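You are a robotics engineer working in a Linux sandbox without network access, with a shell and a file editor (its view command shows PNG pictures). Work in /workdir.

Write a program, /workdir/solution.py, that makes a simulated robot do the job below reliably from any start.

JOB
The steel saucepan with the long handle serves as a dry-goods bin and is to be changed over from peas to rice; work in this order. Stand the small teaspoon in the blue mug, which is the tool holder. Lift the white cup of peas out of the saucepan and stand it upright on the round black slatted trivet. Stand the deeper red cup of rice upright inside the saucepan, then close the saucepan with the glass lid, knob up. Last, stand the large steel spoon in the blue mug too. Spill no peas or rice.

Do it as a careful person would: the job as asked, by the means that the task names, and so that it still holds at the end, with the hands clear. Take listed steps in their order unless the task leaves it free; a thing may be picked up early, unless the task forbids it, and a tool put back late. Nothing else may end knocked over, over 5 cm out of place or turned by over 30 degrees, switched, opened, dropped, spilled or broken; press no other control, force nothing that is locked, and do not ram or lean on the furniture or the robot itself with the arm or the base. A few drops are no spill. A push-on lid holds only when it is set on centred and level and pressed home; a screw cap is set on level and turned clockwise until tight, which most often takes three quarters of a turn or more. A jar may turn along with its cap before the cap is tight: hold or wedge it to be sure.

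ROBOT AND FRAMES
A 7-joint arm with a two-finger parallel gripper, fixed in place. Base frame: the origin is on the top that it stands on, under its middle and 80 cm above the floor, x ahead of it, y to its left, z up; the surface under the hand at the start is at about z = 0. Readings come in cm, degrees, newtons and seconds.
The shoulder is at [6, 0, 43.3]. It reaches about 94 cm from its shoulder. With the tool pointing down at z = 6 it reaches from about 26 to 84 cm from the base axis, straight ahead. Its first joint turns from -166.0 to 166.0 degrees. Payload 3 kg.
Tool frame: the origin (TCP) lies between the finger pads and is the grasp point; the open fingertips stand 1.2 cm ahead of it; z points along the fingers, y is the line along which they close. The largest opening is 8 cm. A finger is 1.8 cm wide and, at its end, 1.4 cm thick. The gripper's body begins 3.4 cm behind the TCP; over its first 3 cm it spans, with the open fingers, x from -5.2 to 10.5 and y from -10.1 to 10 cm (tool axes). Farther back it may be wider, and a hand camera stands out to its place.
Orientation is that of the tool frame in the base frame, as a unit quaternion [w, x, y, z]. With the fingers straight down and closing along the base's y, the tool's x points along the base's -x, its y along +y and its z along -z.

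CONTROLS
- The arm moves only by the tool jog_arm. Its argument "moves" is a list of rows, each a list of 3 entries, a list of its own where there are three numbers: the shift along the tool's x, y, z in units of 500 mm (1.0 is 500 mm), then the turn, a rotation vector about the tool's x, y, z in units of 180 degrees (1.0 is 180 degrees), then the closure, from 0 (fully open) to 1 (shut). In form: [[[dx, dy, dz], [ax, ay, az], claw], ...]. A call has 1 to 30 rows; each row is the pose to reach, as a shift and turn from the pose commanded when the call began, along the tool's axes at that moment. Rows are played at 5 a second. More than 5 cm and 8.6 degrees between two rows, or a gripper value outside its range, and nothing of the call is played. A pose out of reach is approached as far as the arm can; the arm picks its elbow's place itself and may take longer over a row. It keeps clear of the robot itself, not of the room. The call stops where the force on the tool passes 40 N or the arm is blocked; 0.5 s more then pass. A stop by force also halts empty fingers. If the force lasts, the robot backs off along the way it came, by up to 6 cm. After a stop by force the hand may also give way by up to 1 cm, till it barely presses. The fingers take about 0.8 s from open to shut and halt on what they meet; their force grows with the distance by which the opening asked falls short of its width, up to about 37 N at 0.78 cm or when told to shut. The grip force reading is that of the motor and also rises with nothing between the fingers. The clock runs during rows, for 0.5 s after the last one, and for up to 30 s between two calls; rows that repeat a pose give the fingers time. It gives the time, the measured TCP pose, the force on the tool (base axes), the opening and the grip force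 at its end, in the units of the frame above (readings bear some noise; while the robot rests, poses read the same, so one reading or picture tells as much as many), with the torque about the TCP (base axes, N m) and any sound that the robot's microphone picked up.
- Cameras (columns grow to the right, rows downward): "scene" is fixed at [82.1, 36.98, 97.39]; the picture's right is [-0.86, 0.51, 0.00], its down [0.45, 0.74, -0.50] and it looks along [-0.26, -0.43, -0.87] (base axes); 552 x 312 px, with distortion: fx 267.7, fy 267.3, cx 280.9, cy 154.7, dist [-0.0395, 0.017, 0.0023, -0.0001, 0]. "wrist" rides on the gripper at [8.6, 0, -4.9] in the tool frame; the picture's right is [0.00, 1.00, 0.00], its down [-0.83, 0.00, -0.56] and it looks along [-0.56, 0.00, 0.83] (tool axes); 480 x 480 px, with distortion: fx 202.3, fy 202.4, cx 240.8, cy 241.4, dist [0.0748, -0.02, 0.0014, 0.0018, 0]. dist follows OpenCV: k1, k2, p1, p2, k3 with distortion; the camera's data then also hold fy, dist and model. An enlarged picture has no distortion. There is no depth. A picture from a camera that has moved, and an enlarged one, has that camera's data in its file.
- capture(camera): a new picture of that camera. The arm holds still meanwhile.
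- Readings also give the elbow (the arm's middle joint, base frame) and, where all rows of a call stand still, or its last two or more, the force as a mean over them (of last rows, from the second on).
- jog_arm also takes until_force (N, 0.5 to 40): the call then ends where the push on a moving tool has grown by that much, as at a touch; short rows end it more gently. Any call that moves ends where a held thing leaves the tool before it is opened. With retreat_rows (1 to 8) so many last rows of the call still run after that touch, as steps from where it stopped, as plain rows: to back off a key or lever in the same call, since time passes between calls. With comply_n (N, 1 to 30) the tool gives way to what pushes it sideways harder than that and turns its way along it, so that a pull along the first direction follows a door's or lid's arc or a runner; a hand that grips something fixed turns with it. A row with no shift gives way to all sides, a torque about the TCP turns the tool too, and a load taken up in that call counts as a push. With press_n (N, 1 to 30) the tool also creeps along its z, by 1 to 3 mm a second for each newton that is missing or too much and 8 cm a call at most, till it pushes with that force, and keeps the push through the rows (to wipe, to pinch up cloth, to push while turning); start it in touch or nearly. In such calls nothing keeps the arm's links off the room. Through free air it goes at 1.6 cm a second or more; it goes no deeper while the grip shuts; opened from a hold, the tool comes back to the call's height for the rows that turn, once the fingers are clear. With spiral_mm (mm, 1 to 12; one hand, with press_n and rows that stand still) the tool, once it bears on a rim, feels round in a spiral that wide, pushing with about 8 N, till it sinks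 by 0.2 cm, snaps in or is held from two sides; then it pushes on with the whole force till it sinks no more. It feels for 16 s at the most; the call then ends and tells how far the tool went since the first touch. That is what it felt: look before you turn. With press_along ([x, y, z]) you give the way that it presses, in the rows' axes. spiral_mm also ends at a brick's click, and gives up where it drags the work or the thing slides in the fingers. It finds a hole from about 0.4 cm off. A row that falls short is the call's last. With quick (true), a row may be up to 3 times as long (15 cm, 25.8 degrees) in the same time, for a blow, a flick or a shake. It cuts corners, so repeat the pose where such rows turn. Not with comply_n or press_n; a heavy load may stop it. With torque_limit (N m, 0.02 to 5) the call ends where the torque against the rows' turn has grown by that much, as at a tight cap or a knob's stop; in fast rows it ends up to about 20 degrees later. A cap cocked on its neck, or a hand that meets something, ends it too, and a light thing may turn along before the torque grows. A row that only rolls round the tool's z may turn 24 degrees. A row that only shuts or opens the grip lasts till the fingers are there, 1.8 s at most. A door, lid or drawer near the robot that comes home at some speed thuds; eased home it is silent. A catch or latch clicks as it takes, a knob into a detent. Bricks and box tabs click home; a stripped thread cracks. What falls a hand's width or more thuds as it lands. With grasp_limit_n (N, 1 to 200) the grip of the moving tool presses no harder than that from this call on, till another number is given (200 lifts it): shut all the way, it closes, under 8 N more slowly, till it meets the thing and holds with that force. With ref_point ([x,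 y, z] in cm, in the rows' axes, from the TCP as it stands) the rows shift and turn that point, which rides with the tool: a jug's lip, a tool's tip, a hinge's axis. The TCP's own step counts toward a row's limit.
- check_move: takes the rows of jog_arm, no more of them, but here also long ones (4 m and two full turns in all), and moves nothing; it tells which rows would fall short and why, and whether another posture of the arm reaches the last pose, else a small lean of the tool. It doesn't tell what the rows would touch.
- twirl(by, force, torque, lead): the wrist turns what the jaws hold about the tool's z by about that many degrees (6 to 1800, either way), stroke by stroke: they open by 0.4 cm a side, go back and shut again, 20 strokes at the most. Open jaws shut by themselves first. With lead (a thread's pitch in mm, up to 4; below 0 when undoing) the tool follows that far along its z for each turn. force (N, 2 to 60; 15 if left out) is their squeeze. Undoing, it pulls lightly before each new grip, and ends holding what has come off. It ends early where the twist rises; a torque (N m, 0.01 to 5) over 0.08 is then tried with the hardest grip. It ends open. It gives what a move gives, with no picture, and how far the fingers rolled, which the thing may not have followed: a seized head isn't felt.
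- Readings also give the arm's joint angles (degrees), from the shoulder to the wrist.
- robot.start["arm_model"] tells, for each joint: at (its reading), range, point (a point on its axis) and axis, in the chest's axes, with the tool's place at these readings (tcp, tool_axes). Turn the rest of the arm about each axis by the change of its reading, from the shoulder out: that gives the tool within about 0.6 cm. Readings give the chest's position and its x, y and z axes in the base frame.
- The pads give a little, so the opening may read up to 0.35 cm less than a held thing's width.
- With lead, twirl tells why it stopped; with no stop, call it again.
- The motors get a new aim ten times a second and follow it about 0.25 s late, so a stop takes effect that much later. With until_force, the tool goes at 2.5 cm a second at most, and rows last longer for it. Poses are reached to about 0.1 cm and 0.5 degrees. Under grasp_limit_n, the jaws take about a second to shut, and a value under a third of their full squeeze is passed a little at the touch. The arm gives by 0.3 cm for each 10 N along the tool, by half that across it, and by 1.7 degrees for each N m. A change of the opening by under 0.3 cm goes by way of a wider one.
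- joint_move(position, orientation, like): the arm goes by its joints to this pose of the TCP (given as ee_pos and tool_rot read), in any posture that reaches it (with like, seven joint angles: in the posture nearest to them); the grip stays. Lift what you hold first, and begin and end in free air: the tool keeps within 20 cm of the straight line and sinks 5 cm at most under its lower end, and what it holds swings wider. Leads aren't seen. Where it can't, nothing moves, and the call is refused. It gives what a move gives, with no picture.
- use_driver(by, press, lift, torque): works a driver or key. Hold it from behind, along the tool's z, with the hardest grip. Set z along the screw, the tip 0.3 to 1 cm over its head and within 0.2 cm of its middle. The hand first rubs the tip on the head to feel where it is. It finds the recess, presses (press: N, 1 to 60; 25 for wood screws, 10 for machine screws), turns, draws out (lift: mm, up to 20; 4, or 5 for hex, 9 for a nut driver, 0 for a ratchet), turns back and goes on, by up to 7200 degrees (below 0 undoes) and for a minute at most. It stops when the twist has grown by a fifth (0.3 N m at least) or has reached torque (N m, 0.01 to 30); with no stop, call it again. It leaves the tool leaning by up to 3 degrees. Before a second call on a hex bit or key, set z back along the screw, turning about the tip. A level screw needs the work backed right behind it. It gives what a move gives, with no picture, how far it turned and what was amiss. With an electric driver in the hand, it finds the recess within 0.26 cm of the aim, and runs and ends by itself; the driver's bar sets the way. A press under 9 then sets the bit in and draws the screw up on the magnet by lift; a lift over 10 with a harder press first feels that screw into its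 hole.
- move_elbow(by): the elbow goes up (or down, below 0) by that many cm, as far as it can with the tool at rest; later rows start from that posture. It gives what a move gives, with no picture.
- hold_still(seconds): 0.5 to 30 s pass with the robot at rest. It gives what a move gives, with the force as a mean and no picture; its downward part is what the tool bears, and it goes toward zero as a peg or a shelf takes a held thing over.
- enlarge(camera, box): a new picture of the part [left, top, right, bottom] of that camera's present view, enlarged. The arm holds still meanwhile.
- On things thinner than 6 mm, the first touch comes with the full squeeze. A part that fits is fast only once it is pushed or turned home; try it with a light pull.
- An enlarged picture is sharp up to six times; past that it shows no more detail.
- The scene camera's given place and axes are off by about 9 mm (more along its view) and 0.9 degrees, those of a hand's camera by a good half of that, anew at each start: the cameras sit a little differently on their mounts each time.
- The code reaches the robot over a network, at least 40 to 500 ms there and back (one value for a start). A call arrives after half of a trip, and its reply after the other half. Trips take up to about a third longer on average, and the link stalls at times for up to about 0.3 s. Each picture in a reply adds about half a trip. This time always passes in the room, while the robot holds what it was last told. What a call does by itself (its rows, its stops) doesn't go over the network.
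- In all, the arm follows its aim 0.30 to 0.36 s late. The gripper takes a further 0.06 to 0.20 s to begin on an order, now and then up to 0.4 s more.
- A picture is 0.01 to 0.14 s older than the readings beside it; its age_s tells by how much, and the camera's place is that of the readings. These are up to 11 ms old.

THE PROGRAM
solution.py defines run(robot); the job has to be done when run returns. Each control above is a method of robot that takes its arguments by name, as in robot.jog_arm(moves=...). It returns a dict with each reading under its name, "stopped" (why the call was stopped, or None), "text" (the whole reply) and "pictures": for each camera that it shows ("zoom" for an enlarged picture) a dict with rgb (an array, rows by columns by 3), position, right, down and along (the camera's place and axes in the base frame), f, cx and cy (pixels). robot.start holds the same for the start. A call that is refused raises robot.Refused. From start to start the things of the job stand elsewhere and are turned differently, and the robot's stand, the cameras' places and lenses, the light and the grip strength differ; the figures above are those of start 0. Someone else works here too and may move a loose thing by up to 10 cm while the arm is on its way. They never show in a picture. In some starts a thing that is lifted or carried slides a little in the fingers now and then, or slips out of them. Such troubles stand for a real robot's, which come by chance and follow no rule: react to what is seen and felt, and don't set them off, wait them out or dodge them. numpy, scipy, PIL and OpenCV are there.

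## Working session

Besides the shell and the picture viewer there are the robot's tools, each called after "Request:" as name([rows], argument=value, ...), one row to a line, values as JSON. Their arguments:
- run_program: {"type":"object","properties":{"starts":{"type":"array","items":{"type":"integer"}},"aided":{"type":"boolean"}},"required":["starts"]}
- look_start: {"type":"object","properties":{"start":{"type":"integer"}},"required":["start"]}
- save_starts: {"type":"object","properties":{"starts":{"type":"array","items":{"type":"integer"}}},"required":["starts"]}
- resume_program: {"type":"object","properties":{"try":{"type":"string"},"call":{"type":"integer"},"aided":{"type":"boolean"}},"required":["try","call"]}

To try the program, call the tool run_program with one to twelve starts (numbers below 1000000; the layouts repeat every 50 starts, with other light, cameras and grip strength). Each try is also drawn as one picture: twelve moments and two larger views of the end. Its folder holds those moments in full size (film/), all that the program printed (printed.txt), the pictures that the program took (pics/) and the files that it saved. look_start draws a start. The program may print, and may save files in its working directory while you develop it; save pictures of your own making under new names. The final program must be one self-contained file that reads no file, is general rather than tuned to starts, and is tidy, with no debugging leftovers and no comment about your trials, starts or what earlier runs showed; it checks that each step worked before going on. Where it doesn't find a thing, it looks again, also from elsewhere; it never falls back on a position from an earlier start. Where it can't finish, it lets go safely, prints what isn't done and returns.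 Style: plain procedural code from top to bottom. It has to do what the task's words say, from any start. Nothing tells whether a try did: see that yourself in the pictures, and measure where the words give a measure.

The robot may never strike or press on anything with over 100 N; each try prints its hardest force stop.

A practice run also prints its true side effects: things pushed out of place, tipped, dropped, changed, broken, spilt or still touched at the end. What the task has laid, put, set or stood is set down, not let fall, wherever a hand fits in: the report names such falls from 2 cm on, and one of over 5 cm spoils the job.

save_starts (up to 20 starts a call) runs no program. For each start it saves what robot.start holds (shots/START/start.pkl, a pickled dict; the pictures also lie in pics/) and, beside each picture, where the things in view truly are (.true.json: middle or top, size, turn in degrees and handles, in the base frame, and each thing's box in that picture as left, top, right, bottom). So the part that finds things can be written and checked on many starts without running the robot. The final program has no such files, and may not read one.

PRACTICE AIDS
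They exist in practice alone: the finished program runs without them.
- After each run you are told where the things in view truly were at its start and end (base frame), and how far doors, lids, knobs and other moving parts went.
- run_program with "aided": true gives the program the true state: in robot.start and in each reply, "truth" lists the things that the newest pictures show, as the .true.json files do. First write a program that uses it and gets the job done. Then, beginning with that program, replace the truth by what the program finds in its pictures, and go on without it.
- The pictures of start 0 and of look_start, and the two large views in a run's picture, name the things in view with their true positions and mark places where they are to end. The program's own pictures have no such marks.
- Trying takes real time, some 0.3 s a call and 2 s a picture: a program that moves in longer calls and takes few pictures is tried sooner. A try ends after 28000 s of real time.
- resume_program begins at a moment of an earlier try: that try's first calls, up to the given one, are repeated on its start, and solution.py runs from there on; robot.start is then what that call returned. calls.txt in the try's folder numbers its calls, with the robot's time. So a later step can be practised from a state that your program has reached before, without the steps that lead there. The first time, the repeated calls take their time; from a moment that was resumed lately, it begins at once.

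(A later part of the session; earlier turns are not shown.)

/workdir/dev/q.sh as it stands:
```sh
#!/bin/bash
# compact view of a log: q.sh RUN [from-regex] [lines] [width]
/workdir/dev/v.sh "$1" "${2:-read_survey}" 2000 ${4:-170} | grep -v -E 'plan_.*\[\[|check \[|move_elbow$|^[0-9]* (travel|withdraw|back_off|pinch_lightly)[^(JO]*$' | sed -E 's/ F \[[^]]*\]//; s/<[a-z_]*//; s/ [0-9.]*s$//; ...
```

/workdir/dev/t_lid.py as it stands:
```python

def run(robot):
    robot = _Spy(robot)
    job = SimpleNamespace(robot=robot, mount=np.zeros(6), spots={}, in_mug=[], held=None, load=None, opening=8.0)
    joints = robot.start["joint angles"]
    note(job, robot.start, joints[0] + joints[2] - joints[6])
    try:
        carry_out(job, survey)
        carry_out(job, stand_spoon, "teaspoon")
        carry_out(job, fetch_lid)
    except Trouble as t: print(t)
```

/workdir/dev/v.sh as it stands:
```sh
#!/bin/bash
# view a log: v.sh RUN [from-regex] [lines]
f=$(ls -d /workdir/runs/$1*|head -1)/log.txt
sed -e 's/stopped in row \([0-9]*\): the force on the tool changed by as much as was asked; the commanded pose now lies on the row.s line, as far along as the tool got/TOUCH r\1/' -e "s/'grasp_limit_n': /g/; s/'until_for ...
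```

```bash
cd /workdir
dev/q.sh 045_start31 read_survey 110 175 | sed -E 's/^ \* search \(.(\w+)[a-z ]*.,/ *\1 /' | cut -c1-150
```

```text
 * read_survey ([],[0.49,-0.09,-0.07,0.02,-0.13,-0.78],[73.3,13.7,0.0,90.0])
 *teaspoon [78.91,2.97,0.0,180.2],0.7)
23 take_spoon {g200} [82.73,2.93,11.15] w 0.25 
24 lower {u5} [82.82,2.91,2.48] w 0.25 teaspoon([79.7,10.9,0.7],-167.0,13)
 *teaspoon [78.48,11.27,0.0,189.25],0.34)
26 touch {u3} [82.81,3.07,1.26] w 0.25 TOUCH r10 
29 touch {u2} [82.77,3.04,1.25] w 2.02 TOUCH r9 
50 release {g200} [82.78,3.01,1.26] w 1.74 
 *teaspoon [79.66,10.84,0.0,192.02],0.5)
 * plan_pinch None
 * plan_pinch None
 * plan_pinch None
 *teaspoon [79.71,10.87,0.0,194.43],0.59)
65 drag {g200} [75.21,9.84,11.73] w 0.28 
66 lower {u5} [75.32,9.75,3.3] w 0.28 
 *teaspoon [79.88,10.87,0.0,193.68],0.61)
68 touch {u2} [75.34,9.74,2.33] w 0.27 TOUCH r9 teaspoon([79.8,10.8,0.7],-167.0,3)
69 drag {p4} [75.41,9.63,2.27] w 0.27 
70 drag {p4} [71.67,7.24,2.26] w 0.25 teaspoon([76.1,8.5,0.9],-167.0,3)
71 withdraw [71.52,7.17,5.02] w 0.29 teaspoon([76.0,8.4,0.7],-167.0,0)
 *teaspoon [76.01,8.39,0.0,193.12],0.61)
 *teaspoon [75.96,8.37,0.0,193.3],0.69)
81 take_spoon {g200} [79.62,9.21,11.21] w 0.27 
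82 lower {u5} [79.62,9.19,2.34] w 0.27 
 *teaspoon [72.08,0.67,0.0,227.26],0.26)
84 touch {u3} [79.68,9.29,1.84] w 0.28 TOUCH r5 teaspoon([76.0,8.4,0.7],-167.0,2)
85 pinch_lightly [79.73,9.22,2.23] w 0.24 teaspoon([76.0,8.4,0.7],-167.0,0)
87 touch {u2} [79.8,9.2,1.25] w 2.07 TOUCH r9 
88 pinch_lightly [79.72,9.21,1.24] w 0.95 teaspoon([76.0,8.4,0.7],-168.0,5)
93 take_spoon [79.75,9.3,10.7] w 0.85 f2.5 teaspoon([77.8,8.8,5.9],-166.0,59)
94 grip {g200} [79.75,9.3,10.69] w 0.85 f2.8 
 * measure_hinge (False,[64.0,3.2,0.0])
96 take_spoon [79.65,9.25,12.78] w 0.84 f2.5 teaspoon([79.5,9.2,7.1],-165.0,83)
98 travel [82.46,-20.33,22.94] w 0.72 f24.9 teaspoon([85.7,-21.2,18.4],-15.0,122)
 *mug [84.98,-20.94,0.0,0.0],0.66)
102 travel [82.12,-20.18,23.12] w 0.72 f25.3 teaspoon([85.3,-21.1,18.5],-16.0,121)
 * measure_hinge (False,[64.0,3.2,0.0])
105 stand_spoon [82.11,-20.2,23.04] w 0.72 f24.5 
106 touch {u2} [82.17,-20.12,20.16] w 0.72 f24.9 TOUCH r10 teaspoon([85.6,-21.1,15.7],-17.0,124)
107 stand_spoon [82.16,-20.23,23.02] w 0.72 f25.5 teaspoon([85.6,-21.2,18.6],-17.0,124)
108 back_off<module> [82.17,-20.18,29.08] w 0.72 f24.9 teaspoon([85.6,-21.1,24.6],-15.0,124)
111 travel [82.23,-20.26,22.97] w 0.72 f25.2 teaspoon([85.6,-21.2,18.5],-17.0,123)
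 *mug [84.84,-20.91,0.0,0.0],0.63)
115 travel [82.02,-20.23,23.07] w 0.72 f25.6 teaspoon([85.4,-21.2,18.6],-16.0,123)
 * measure_hinge (False,[64.0,3.2,0.0])
118 stand_spoon [82.09,-20.18,23.14] w 0.72 f25.2 
119 touch {u2} [82.08,-20.04,20.0] w 0.72 f25.8 TOUCH r10 teaspoon([85.6,-21.0,15.6],-16.0,125)
120 stand_spoon [82.1,-20.17,23.08] w 0.72 f24.8 teaspoon([85.6,-21.2,18.6],-16.0,125)
121 back_off<module> [82.03,-20.12,29.04] w 0.72 f25.1 teaspoon([85.5,-21.1,24.6],-16.0,125)
124 travel [82.08,-20.3,23.05] w 0.72 f25.0 teaspoon([85.6,-21.3,18.6],-16.0,125)
 *mug [84.84,-20.96,0.0,0.0],0.65)
128 travel [82.11,-20.1,23.06] w 0.72 f25.1 teaspoon([85.6,-21.0,18.6],-15.0,124)
 * measure_hinge (False,[64.0,3.2,0.0])
131 stand_spoon [82.11,-20.26,23.23] w 0.72 f25.1 teaspoon([85.6,-21.3,18.8],-16.0,124)
132 touch {u2} [82.07,-20.18,18.07] w 0.72 f25.1 TOUCH r16 teaspoon([85.8,-21.3,13.8],-16.0,128)
133 stand_spoon [82.13,-20.21,23.19] w 0.0 f2.4 the held thing left the tool teaspoon([87.1,-14.
134 back_off<module> [82.03,-20.11,29.21] w 0.0 f2.7 teaspoon([86.9,-13.7,0.7],-60.0,5)
 *teaspoon [65.36,-3.63,0.0,11.62],0.41)
 *teaspoon [69.36,-4.01,0.0,3.93],0.42)
 * plan_pinch None
 * plan_pinch None
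 * plan_pinch None
 * plan_spoon_drag None
 * plan_pinch None
 * plan_pinch None
 * plan_spoon_drag None
 * plan_pinch None
 * plan_pinch None
 * plan_spoon_drag None
 * plan_pinch None
 * plan_pinch None
 * plan_spoon_drag None
```

```bash
cd /workdir && dev/v.sh 045_start14 "^22[6-9] " 14 230 | sed -E 's/<[a-z_]*//' | cut -c1-170; echo; dev/v.sh 045_start19 "^11[1-3] " 26 250 | sed -E 's/<[a-z_]*//' | grep -v plan_| cut -c1-190; grep -h measure_hinge runs/03[89]*/log.txt runs/045*/log.txt | awk '{print $3}' | sort | uniq -c
```

```text
226 walk_lid [78.11,11.71,7.7] F [0.2,0.4,-1.5] w 3.94 f4.5 spoon([84.2,9.6,4.3],161.0,23)
227 grip {g200} [78.11,11.71,7.69] F [-0.2,-0.3,-0.2] w 3.84 
 * measure_resting_spoon (True,[-67.03,15.81,0.19]) 0.0s
 * search ('lid',[101.31,-1.88,0.0,0.0],0.75) 0.0s
 * plan_stroke (-75,28,-30,-35,array([98. ,-4.2, 0. ])) 1.1s
230 walk_lid [86.21,16.88,9.45] F [0.2,-0.2,-0.3] w 3.84 spoon([91.8,13.5,6.1],149.0,22)
231 walk_lid [86.86,14.91,6.6] F [0.1,-0.1,-0.2] w 3.84 saucepanlid([101.4,-2.1,3.1],-161.0,1) spoon([92.3,11.0,3.8],148.0,40)
232 walk_lid [79.43,10.39,6.51] F [0.7,-0.7,-0.8] w 3.84 saucepanlid([98.6,-3.9,2.9],-136.0,0) spoon([85.2,6.9,3.6],149.0,17)
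233 walk_lid [77.49,12.39,6.26] F [0.6,0.1,-0.8] w 3.84 spoon([83.2,8.9,3.4],149.0,17)
234 grip {g1} [77.49,12.35,6.22] F [0.2,0.7,-0.4] w 3.95 f4.6 
235 walk_lid [77.32,13.11,7.85] F [-0.3,0.4,0.5] w 3.23 stopped in row 4: the held thing left the tool; the commanded pose is now the measured one spoon([82.7,9.2,0.9],15
236 back_off<module> [77.28,13.16,13.95] F [0.1,-0.7,0.9] w 0.0 f4.0 
237 back_off<module> {g200} [77.19,12.88,19.66] F [0.5,0.0,0.8] w 8.01 
 * plan_lid_drag None 0.0s

113 walk_lid [84.09,-4.39,9.64] F [0.3,-0.1,-0.1] w 3.87 f29.7 spoon([90.3,-5.5,6.3],170.0,23)
114 walk_lid [85.99,-2.8,6.37] F [-0.6,0.4,-0.6] w 3.87 f29.7 stopped in row 19: the arm was blocked; the commanded pose is now the measured one saucepanlid([107.5,0.8,3.1],162.0,1) spoon([9
115 back_off<module> [86.19,-2.79,12.38] F [-0.4,0.1,-1.3] w 3.87 saucepanlid([107.2,1.9,2.9],154.0,0) spoon([91.8,-2.5,7.8],-179.0,47)
117 travel [78.82,5.45,12.53] F [0.4,0.3,-0.2] w 3.87 f29.7 spoon([83.7,4.6,7.2],170.0,44)
118 move_elbow
 * search ('lid',[107.11,1.95,0.0,0.0],0.68) 0.1s
121 travel [78.92,6.52,12.65] F [0.3,0.5,-0.4] w 3.87 spoon([83.9,5.7,7.4],170.0,44)
122 walk_lid [78.62,6.51,7.61] F [-0.6,-0.6,0.1] w 3.87 spoon([85.0,5.5,4.2],171.0,22)
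123 grip {g1} [78.62,6.52,7.57] F [0.6,0.6,-1.1] w 3.92 f4.1 
124 walk_lid [78.92,6.58,7.68] F [-0.4,0.3,0.2] w 3.93 f3.7 spoon([85.2,5.5,4.3],170.0,22)
125 grip {g200} [78.92,6.58,7.66] F [0.3,0.4,-0.4] w 3.88 f29.8 
 * measure_resting_spoon (True,[-66.91,15.89,-0.57]) 0.0s
 * search ('lid',[107.11,1.92,0.0,0.0],0.64) 0.1s
128 walk_lid [87.67,16.68,9.95] F [-0.7,-0.1,0.0] w 3.88 f29.4 spoon([93.7,14.6,6.5],161.0,23)
129 walk_lid [88.78,15.18,6.24] F [-0.1,-0.3,-0.5] w 3.88 f29.9 saucepanlid([107.3,1.8,3.1],154.0,1) spoon([94.9,12.5,3.5],160.0,40)
130 walk_lid [83.17,9.06,6.35] F [0.3,-0.9,0.2] w 0.02 f23.8 stopped in row 17: the held thing left the tool; the commanded pose is now the measured one saucepanlid([105.4,-1.2,2.9],179.0,0)
131 back_off<module> [83.04,9.07,12.18] F [1.1,0.4,0.0] w 0.02 f23.7 
132 back_off<module> {g200} [83.28,9.27,18.08] F [-0.4,-0.5,-0.2] w 8.01 
135 travel [63.22,10.48,12.09] F [0.2,-0.2,0.5] w 8.01 
     48 (False,
      6 (True,
```

```bash
cd /workdir; ls dev dev/parts; wc -l dev/parts/*
```

```text
dev:
a.png
b.png
base.py
build.sh
cal.py
data.py
ed.py
lib.py
log.py
m0.png
m1.png
mont.py
old_walk_bowl.py
parts
parts_041
pic.py
q.sh
see.py
slips.sh
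t_elbow.py
t_grip.py
t_lid.py
t_pivot.py
t_seat.py
t_see.py
t_spat.py
t_stage.py
t_walk.py
tile.py
truth.py
util.py
v.sh
w.sh

dev/parts:
1_geometry.py
2_vision.py
3_arm.py
4_find.py
5_skills.py
6_walk.py
7_run.py
  121 dev/parts/1_geometry.py
  153 dev/parts/2_vision.py
  197 dev/parts/3_arm.py
  157 dev/parts/4_find.py
  352 dev/parts/5_skills.py
  116 dev/parts/6_walk.py
   67 dev/parts/7_run.py
 1163 total
```

```bash
cd /workdir; cat dev/parts/1_geometry.py dev/parts/2_vision.py
```

```text
"""Change a saucepan over from peas to rice.

Lengths are in cm, angles in degrees, forces in N. A tool pose is [x, y, z, yaw, lean x, lean y]: the tool points
down, is turned by the yaw (the hand camera then lies opposite to that bearing) and is swung so that its fingers
point the way of the lean. The spot of a thing is [x, y, z of its foot, yaw].
"""
from itertools import product
from types import SimpleNamespace

import cv2
import numpy as np
from scipy.optimize import least_squares
from scipy.spatial.transform import Rotation


class Trouble(Exception):
    """A step of the job could not be done."""


# ---------------------------------------------------------------- geometry

DOWN = np.diag([-1.0, 1.0, -1.0])
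UP = np.array([0.0, 0.0, 1.0])


def unit(angle):
    """The level unit vector(s) of that bearing."""
    angle = np.radians(angle)
    return np.stack([np.cos(angle), np.sin(angle), np.zeros_like(angle)], -1)


def bearing(vector):
    return np.degrees(np.arctan2(vector[..., 1], vector[..., 0]))


def span(vector):
    """The level length of the vector(s)."""
    return np.hypot(vector[..., 0], vector[..., 1])


def wrap(angle):
    return (angle + 180.0) % 360.0 - 180.0


def turning(axis, angle):
    return Rotation.from_rotvec(np.multiply(axis, angle), degrees=True).as_matrix()


def pose(place, yaw, lean=(0.0, 0.0)):
    return np.array([*place[:3], yaw, *lean[:2]], float)


def shifted(tool, shift):
    return tool + np.r_[shift, 0.0, 0.0, 0.0]


def axes(tool):
    """The tool's x, y and z axes as the columns of a matrix."""
    return turning([tool[5], -tool[4], 0.0], 1.0) @ turning(UP, tool[3]) @ DOWN


def pose_with_axes(place, frame, yaw_near):
    lean = unit(bearing(frame[:, 2])) * np.degrees(np.arccos(np.clip(-frame[2, 2], -1, 1)))
    twist = turning([lean[1], -lean[0], 0.0], -1.0) @ frame @ DOWN
    return pose(place, yaw_near + wrap(bearing(twist[:, 0]) - yaw_near), lean)


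def placed(points, spots):
    """Points of a thing in the base frame, for one spot or for each of several."""
    spots = np.asarray(spots, float)[..., None, :]
    ahead, left = unit(spots[..., 3]), unit(spots[..., 3] + 90)
    return spots[..., :3] + points[:, :1] * ahead + points[:, 1:2] * left + points[:, 2:] * UP


def ring(radius, height, count=72):
    return radius * unit(np.linspace(0, 360, count + 1)) + height * UP


def subdivided(points, parts):
    steps = np.linspace(0, len(points) - 1, parts * (len(points) - 1) + 1)
    return np.stack([np.interp(steps, np.arange(len(points)), column) for column in np.transpose(points)], -1)


# ---------------------------------------------------------------- the things of the job

SPOON_SIDE = np.array([(-9.5, 0, 0.2), (-9.4, 0.4, 0.2), (-9, 0.62, 0.2), (-7.5, 0.63, 0.15), (-6, 0.62, 0.3),
                       (-4, 0.56, 0.6), (-2, 0.47, 0.95), (0, 0.38, 1.35), (2, 0.34, 1.6), (3.3, 0.45, 1.45),
                       (4, 1.35, 1.4), (5, 1.87, 1.4), (6.2, 2.02, 1.4), (7.5, 1.8, 1.38), (8.6, 1.25, 1.35),
                       (9.3, 0.6, 1.35), (9.47, 0, 1.35)])
SPOON_EDGE = subdivided(np.vstack([SPOON_SIDE, SPOON_SIDE[-2::-1] * [1, -1, 1]]), 3)
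SPOON_SCALE = {"large spoon": 1.0, "teaspoon": 0.74}
OUTLINES = {
    "pea cup": [ring(4.85, 7.4)],
    "rice cup": [ring(4.55, 8.5)],
    "mug": [ring(3.95, 9.5)],
    "saucepan": [ring(8.95, 9.2)],
    "lid": [ring(9.05, 1.0), ring(7.85, 1.0)],
    "trivet": [ring(8.95, 1.6), ring(8.2, 1.7)],
    "large spoon": [SPOON_EDGE],
    "teaspoon": [SPOON_EDGE * SPOON_SCALE["teaspoon"]],
}
COLOUR_CHANNEL = {"rice cup": 0, "pea cup": 1, "mug": 2}

# The room that each thing takes, as upright cylinders: x, y, top, radius.
SPOON_BULK = np.array([(-8.8, 0, 0.3, 0.7), (-7, 0, 0.3, 0.7), (-5, 0, 0.5, 0.7), (-3, 0, 0.9, 0.7), (-1, 0, 1.3, 0.7),
                       (1, 0, 1.6, 0.7), (3, 0, 1.8, 0.7), (5.5, 0, 1.5, 2), (7.5, 0, 1.5, 2)])
BULK = {
    "pea cup": np.array([(0, 0, 7.5, 4.8)]),
    "rice cup": np.array([(0, 0, 8.5, 4.5)]),
    "mug": np.array([(0, 0, 9.5, 4), (0, 0, 8.6, 7.8)]),
    "saucepan": np.array([(0, 0, 9.3, 9)]),
    "lid": np.array([(0, 0, 1.4, 9), (0, 0, 2.1, 7), (0, 0, 2.7, 5.5), (0, 0, 3.1, 4), (0, 0, 5.8, 2)]),
    "trivet": np.array([(0, 0, 1.8, 9)]),
    "large spoon": SPOON_BULK,
    "teaspoon": SPOON_BULK * SPOON_SCALE["teaspoon"],
}
PAN_FLOOR, TRIVET_TOP, LID_SEAT, MUG_FLOOR = 0.5, 1.8, 9.1, 0.7
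CUP_WALLS = {"pea cup": (4.5, 6.9, 8.0), "rice cup": (4.2, 7.5, 6.5)}    # radius, height and slope where it is pinched
KNOB_HEIGHT = 5.0
GRIP_WIDTHS = {"pea cup": (0.06, 1.2), "rice cup": (0.06, 1.2), "lid": (1.5, 4.6),
               "large spoon": (0.06, 4.3), "teaspoon": (0.06, 1.3)}


# ---------------------------------------------------------------- vision

CELL = 0.25


def mounted(view, mount):
    """Set the view's camera to its given place and axes, corrected by the mount's shift and turn."""
    given = np.stack([view.given["right"], view.given["down"], view.given["along"]], 1)
    view.place = view.given["position"] + given @ mount[:3]
    view.axes = given @ turning(mount[3:], 1.0)
    return view


def read_view(picture, mount):
    """A picture with its edges (strength, at twice the angle of the normal) and its red, green and blue parts."""
    rgb = cv2.GaussianBlur(picture["rgb"].astype(np.float32), (0, 0), 0.7)
    tone = 2 * np.sqrt(rgb + 4)
    slope = cv2.Sobel(tone, -1, 1, 0) + 1j * cv2.Sobel(tone, -1, 0, 1)
    size = np.sqrt(np.mean(abs(slope) ** 2, 2)) + 1e-6
    edges = np.mean(slope ** 2, 2) / (size * (size + 6))
    others = np.maximum(np.roll(rgb, 1, 2), np.roll(rgb, 2, 2))
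    colours = rgb > np.float32([1.7, 1.2, 1.4]) * others + 4
    layers = np.dstack([edges.real, edges.imag, np.ones_like(size)]).astype(np.float32)
    layers[440:] = 0    # the gripper's own body
    return mounted(SimpleNamespace(given=picture, layers=layers, colours=colours.astype(np.float32)), mount)


def pixels(view, points):
    """Where points show in the picture, as column + i * row."""
    seen = (points - view.place) @ view.axes
    x, y = (np.clip(seen[..., k] / np.maximum(seen[..., 2], 1e-3), -1.4, 1.4) for k in (0, 1))
    lens = view.given
    k1, k2, p1, p2, k3 = lens["dist"]
    r = x * x + y * y
    swell = 1 + r * (k1 + r * (k2 + r * k3))
    return (lens["cx"] + lens["f"] * (x * swell + 2 * p1 * x * y + p2 * (r + 2 * x * x))
            + 1j * (lens["cy"] + lens["fy"] * (y * swell + 2 * p2 * x * y + p1 * (r + 2 * y * y))))


def sample(image, at):
    return cv2.remap(image, at.real.astype(np.float32), at.imag.astype(np.float32), cv2.INTER_LINEAR)


def agreement(views, curves):
    """How well curves (each: trials x points x 3) run along the pictures' edges, from -1 to 1 for each trial."""
    total = count = full = 0
    for view, curve in product(views, curves):
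        at = pixels(view, curve)
        found = sample(view.layers, (at[:, 1:] + at[:, :-1]) / 2)
        normal = -np.exp(2j * np.angle(np.diff(at)))
        total = total + np.sum(found[..., 0] * normal.real + found[..., 1] * normal.imag, 1)
        count = count + np.sum(found[..., 2], 1)
        full += at.shape[1]
    return total / np.maximum(count, 0.6 * full)


def climb(views, curves_of, start, steps, first=3):
    """The parameters near start whose curves agree best with the views, and that agreement."""
    best = np.array(start, float)
    for scale, count in ((1, first), (0.5, 2), (0.25, 2), (0.12, 2)):
        offsets = product(*[np.arange(-count, count + 1) * step * scale if step else [0] for step in steps])
        trials = best + np.array(list(offsets))
        scores = agreement(views, curves_of(trials))
        best = trials[scores.argmax()]
    return best, scores.max()


def refine(views, name, spot, first=3):
    steps = (0.2, 0.2, 0, 1.5 if name in SPOON_SCALE else 0)
    return climb(views, lambda spots: [placed(curve, spots) for curve in OUTLINES[name]], spot, steps, first)


def level_grid(centre, half, height):
    ticks = np.arange(-round(half / CELL), round(half / CELL) + 1) * CELL
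    return np.stack(np.broadcast_arrays(centre[0] + ticks, centre[1] + ticks[:, None], height), -1)


def edges_from_above(views, grid):
    """The edges of all views, laid onto a level grid."""
    total = count = 0
    for view in views:
        at = pixels(view, grid)
        found = sample(view.layers, at)
        normal = np.sqrt(found[..., 0] + 1j * found[..., 1])
        per_y, per_x = np.gradient(at)
        level = np.arctan2((normal.conj() * per_y).real, (normal.conj() * per_x).real)
        total = total + abs(normal) ** 2 * np.exp(2j * level)
        count = count + found[..., 2]
    field = total / np.maximum(count, 0.6 * len(views))
    return cv2.GaussianBlur(np.dstack([field.real, field.imag]).astype(np.float32), (0, 0), 0.7)


def colour_share(views, name, grid):
    """How much of the thing's colour the views show around each cell of the grid."""
    share = np.mean([sample(view.colours, pixels(view, grid))[..., COLOUR_CHANNEL[name]] for view in views], 0)
    return cv2.GaussianBlur(share, (0, 0), 4 / CELL)


def search(views, name, around, half, taken=()):
    """The best spot for a thing within half of a spot, and its agreement; taken lists (place, radius) to leave out."""
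    curves = OUTLINES[name]
    rim = int(span(curves[0]).max() / CELL) + 2
    grid = level_grid(around, half + rim * CELL, around[2] + curves[0][:, 2].mean())
    field = edges_from_above(views, grid)
    for place, radius in taken:
        field[span(grid - place[:3]) < radius] = 0
    grid = grid[rim:-rim, rim:-rim]
    scores, yaws = np.full(grid.shape[:2], -1, np.float32), np.zeros(grid.shape[:2])
    for yaw in range(0, 360, 4) if name in SPOON_SCALE else [0]:
        stencil = np.zeros((2 * rim + 1, 2 * rim + 1, 2), np.float32)
        for curve in curves:
            curve = placed(curve, [0, 0, 0, yaw])
            column, row = np.rint((curve[1:, :2] + curve[:-1, :2]).T / 2 / CELL).astype(int) + rim
            np.add.at(stencil, (row, column), -unit(2 * bearing(np.diff(curve, axis=0)))[:, :2] / len(curve))
        match = cv2.matchTemplate(field, stencil, cv2.TM_CCORR) / len(curves)
        yaws[match > scores] = yaw
        scores = np.maximum(scores, match)
    if name in COLOUR_CHANNEL:
        scores *= np.minimum(1, colour_share(views, name, grid - 4 * UP) / 0.1)
    fits = []
    for _ in range(4):
        cell = np.unravel_index(scores.argmax(), scores.shape)
        if scores[cell] > 0.1 or not fits:
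            fits.append(refine(views, name, [*grid[cell][:2], around[2], yaws[cell]]))
        scores[span(grid - grid[cell]) < 1.5] = -1
    return max(fits, key=lambda fit: fit[1])


def calibrate(views, spots, mount, first):
    """The mount of the hand camera with which all views see the round things at the same spots."""
    sightings = []
    for view, (index, name) in product(views, enumerate(spots)):
        spot, score = refine([view], name, spots[name], first)
        if score > 0.45:
            height = spot[2] + OUTLINES[name][0][0, 2]
            sightings.append((view, index, height, pixels(view, np.r_[spot[:2], height])))

    def misses(guess):
        for view in views:
            mounted(view, guess[:6])
        centres = guess[6:].reshape(-1, 2)
        off = np.array([pixels(view, np.r_[centres[k], height]) - at for view, k, height, at in sightings])
        return np.r_[off.real, off.imag, 0.3 * guess[:6]]

    guess = np.r_[mount, np.ravel([spot[:2] for spot in spots.values()])]
    for tolerance in (2.0, 0.5):
        guess = least_squares(misses, guess, loss="cauchy", f_scale=tolerance).x
    misses(guess)
    for spot, centre in zip(spots.values(), guess[6:].reshape(-1, 2)):
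        spot[:2] = centre
    return guess[:6]
```

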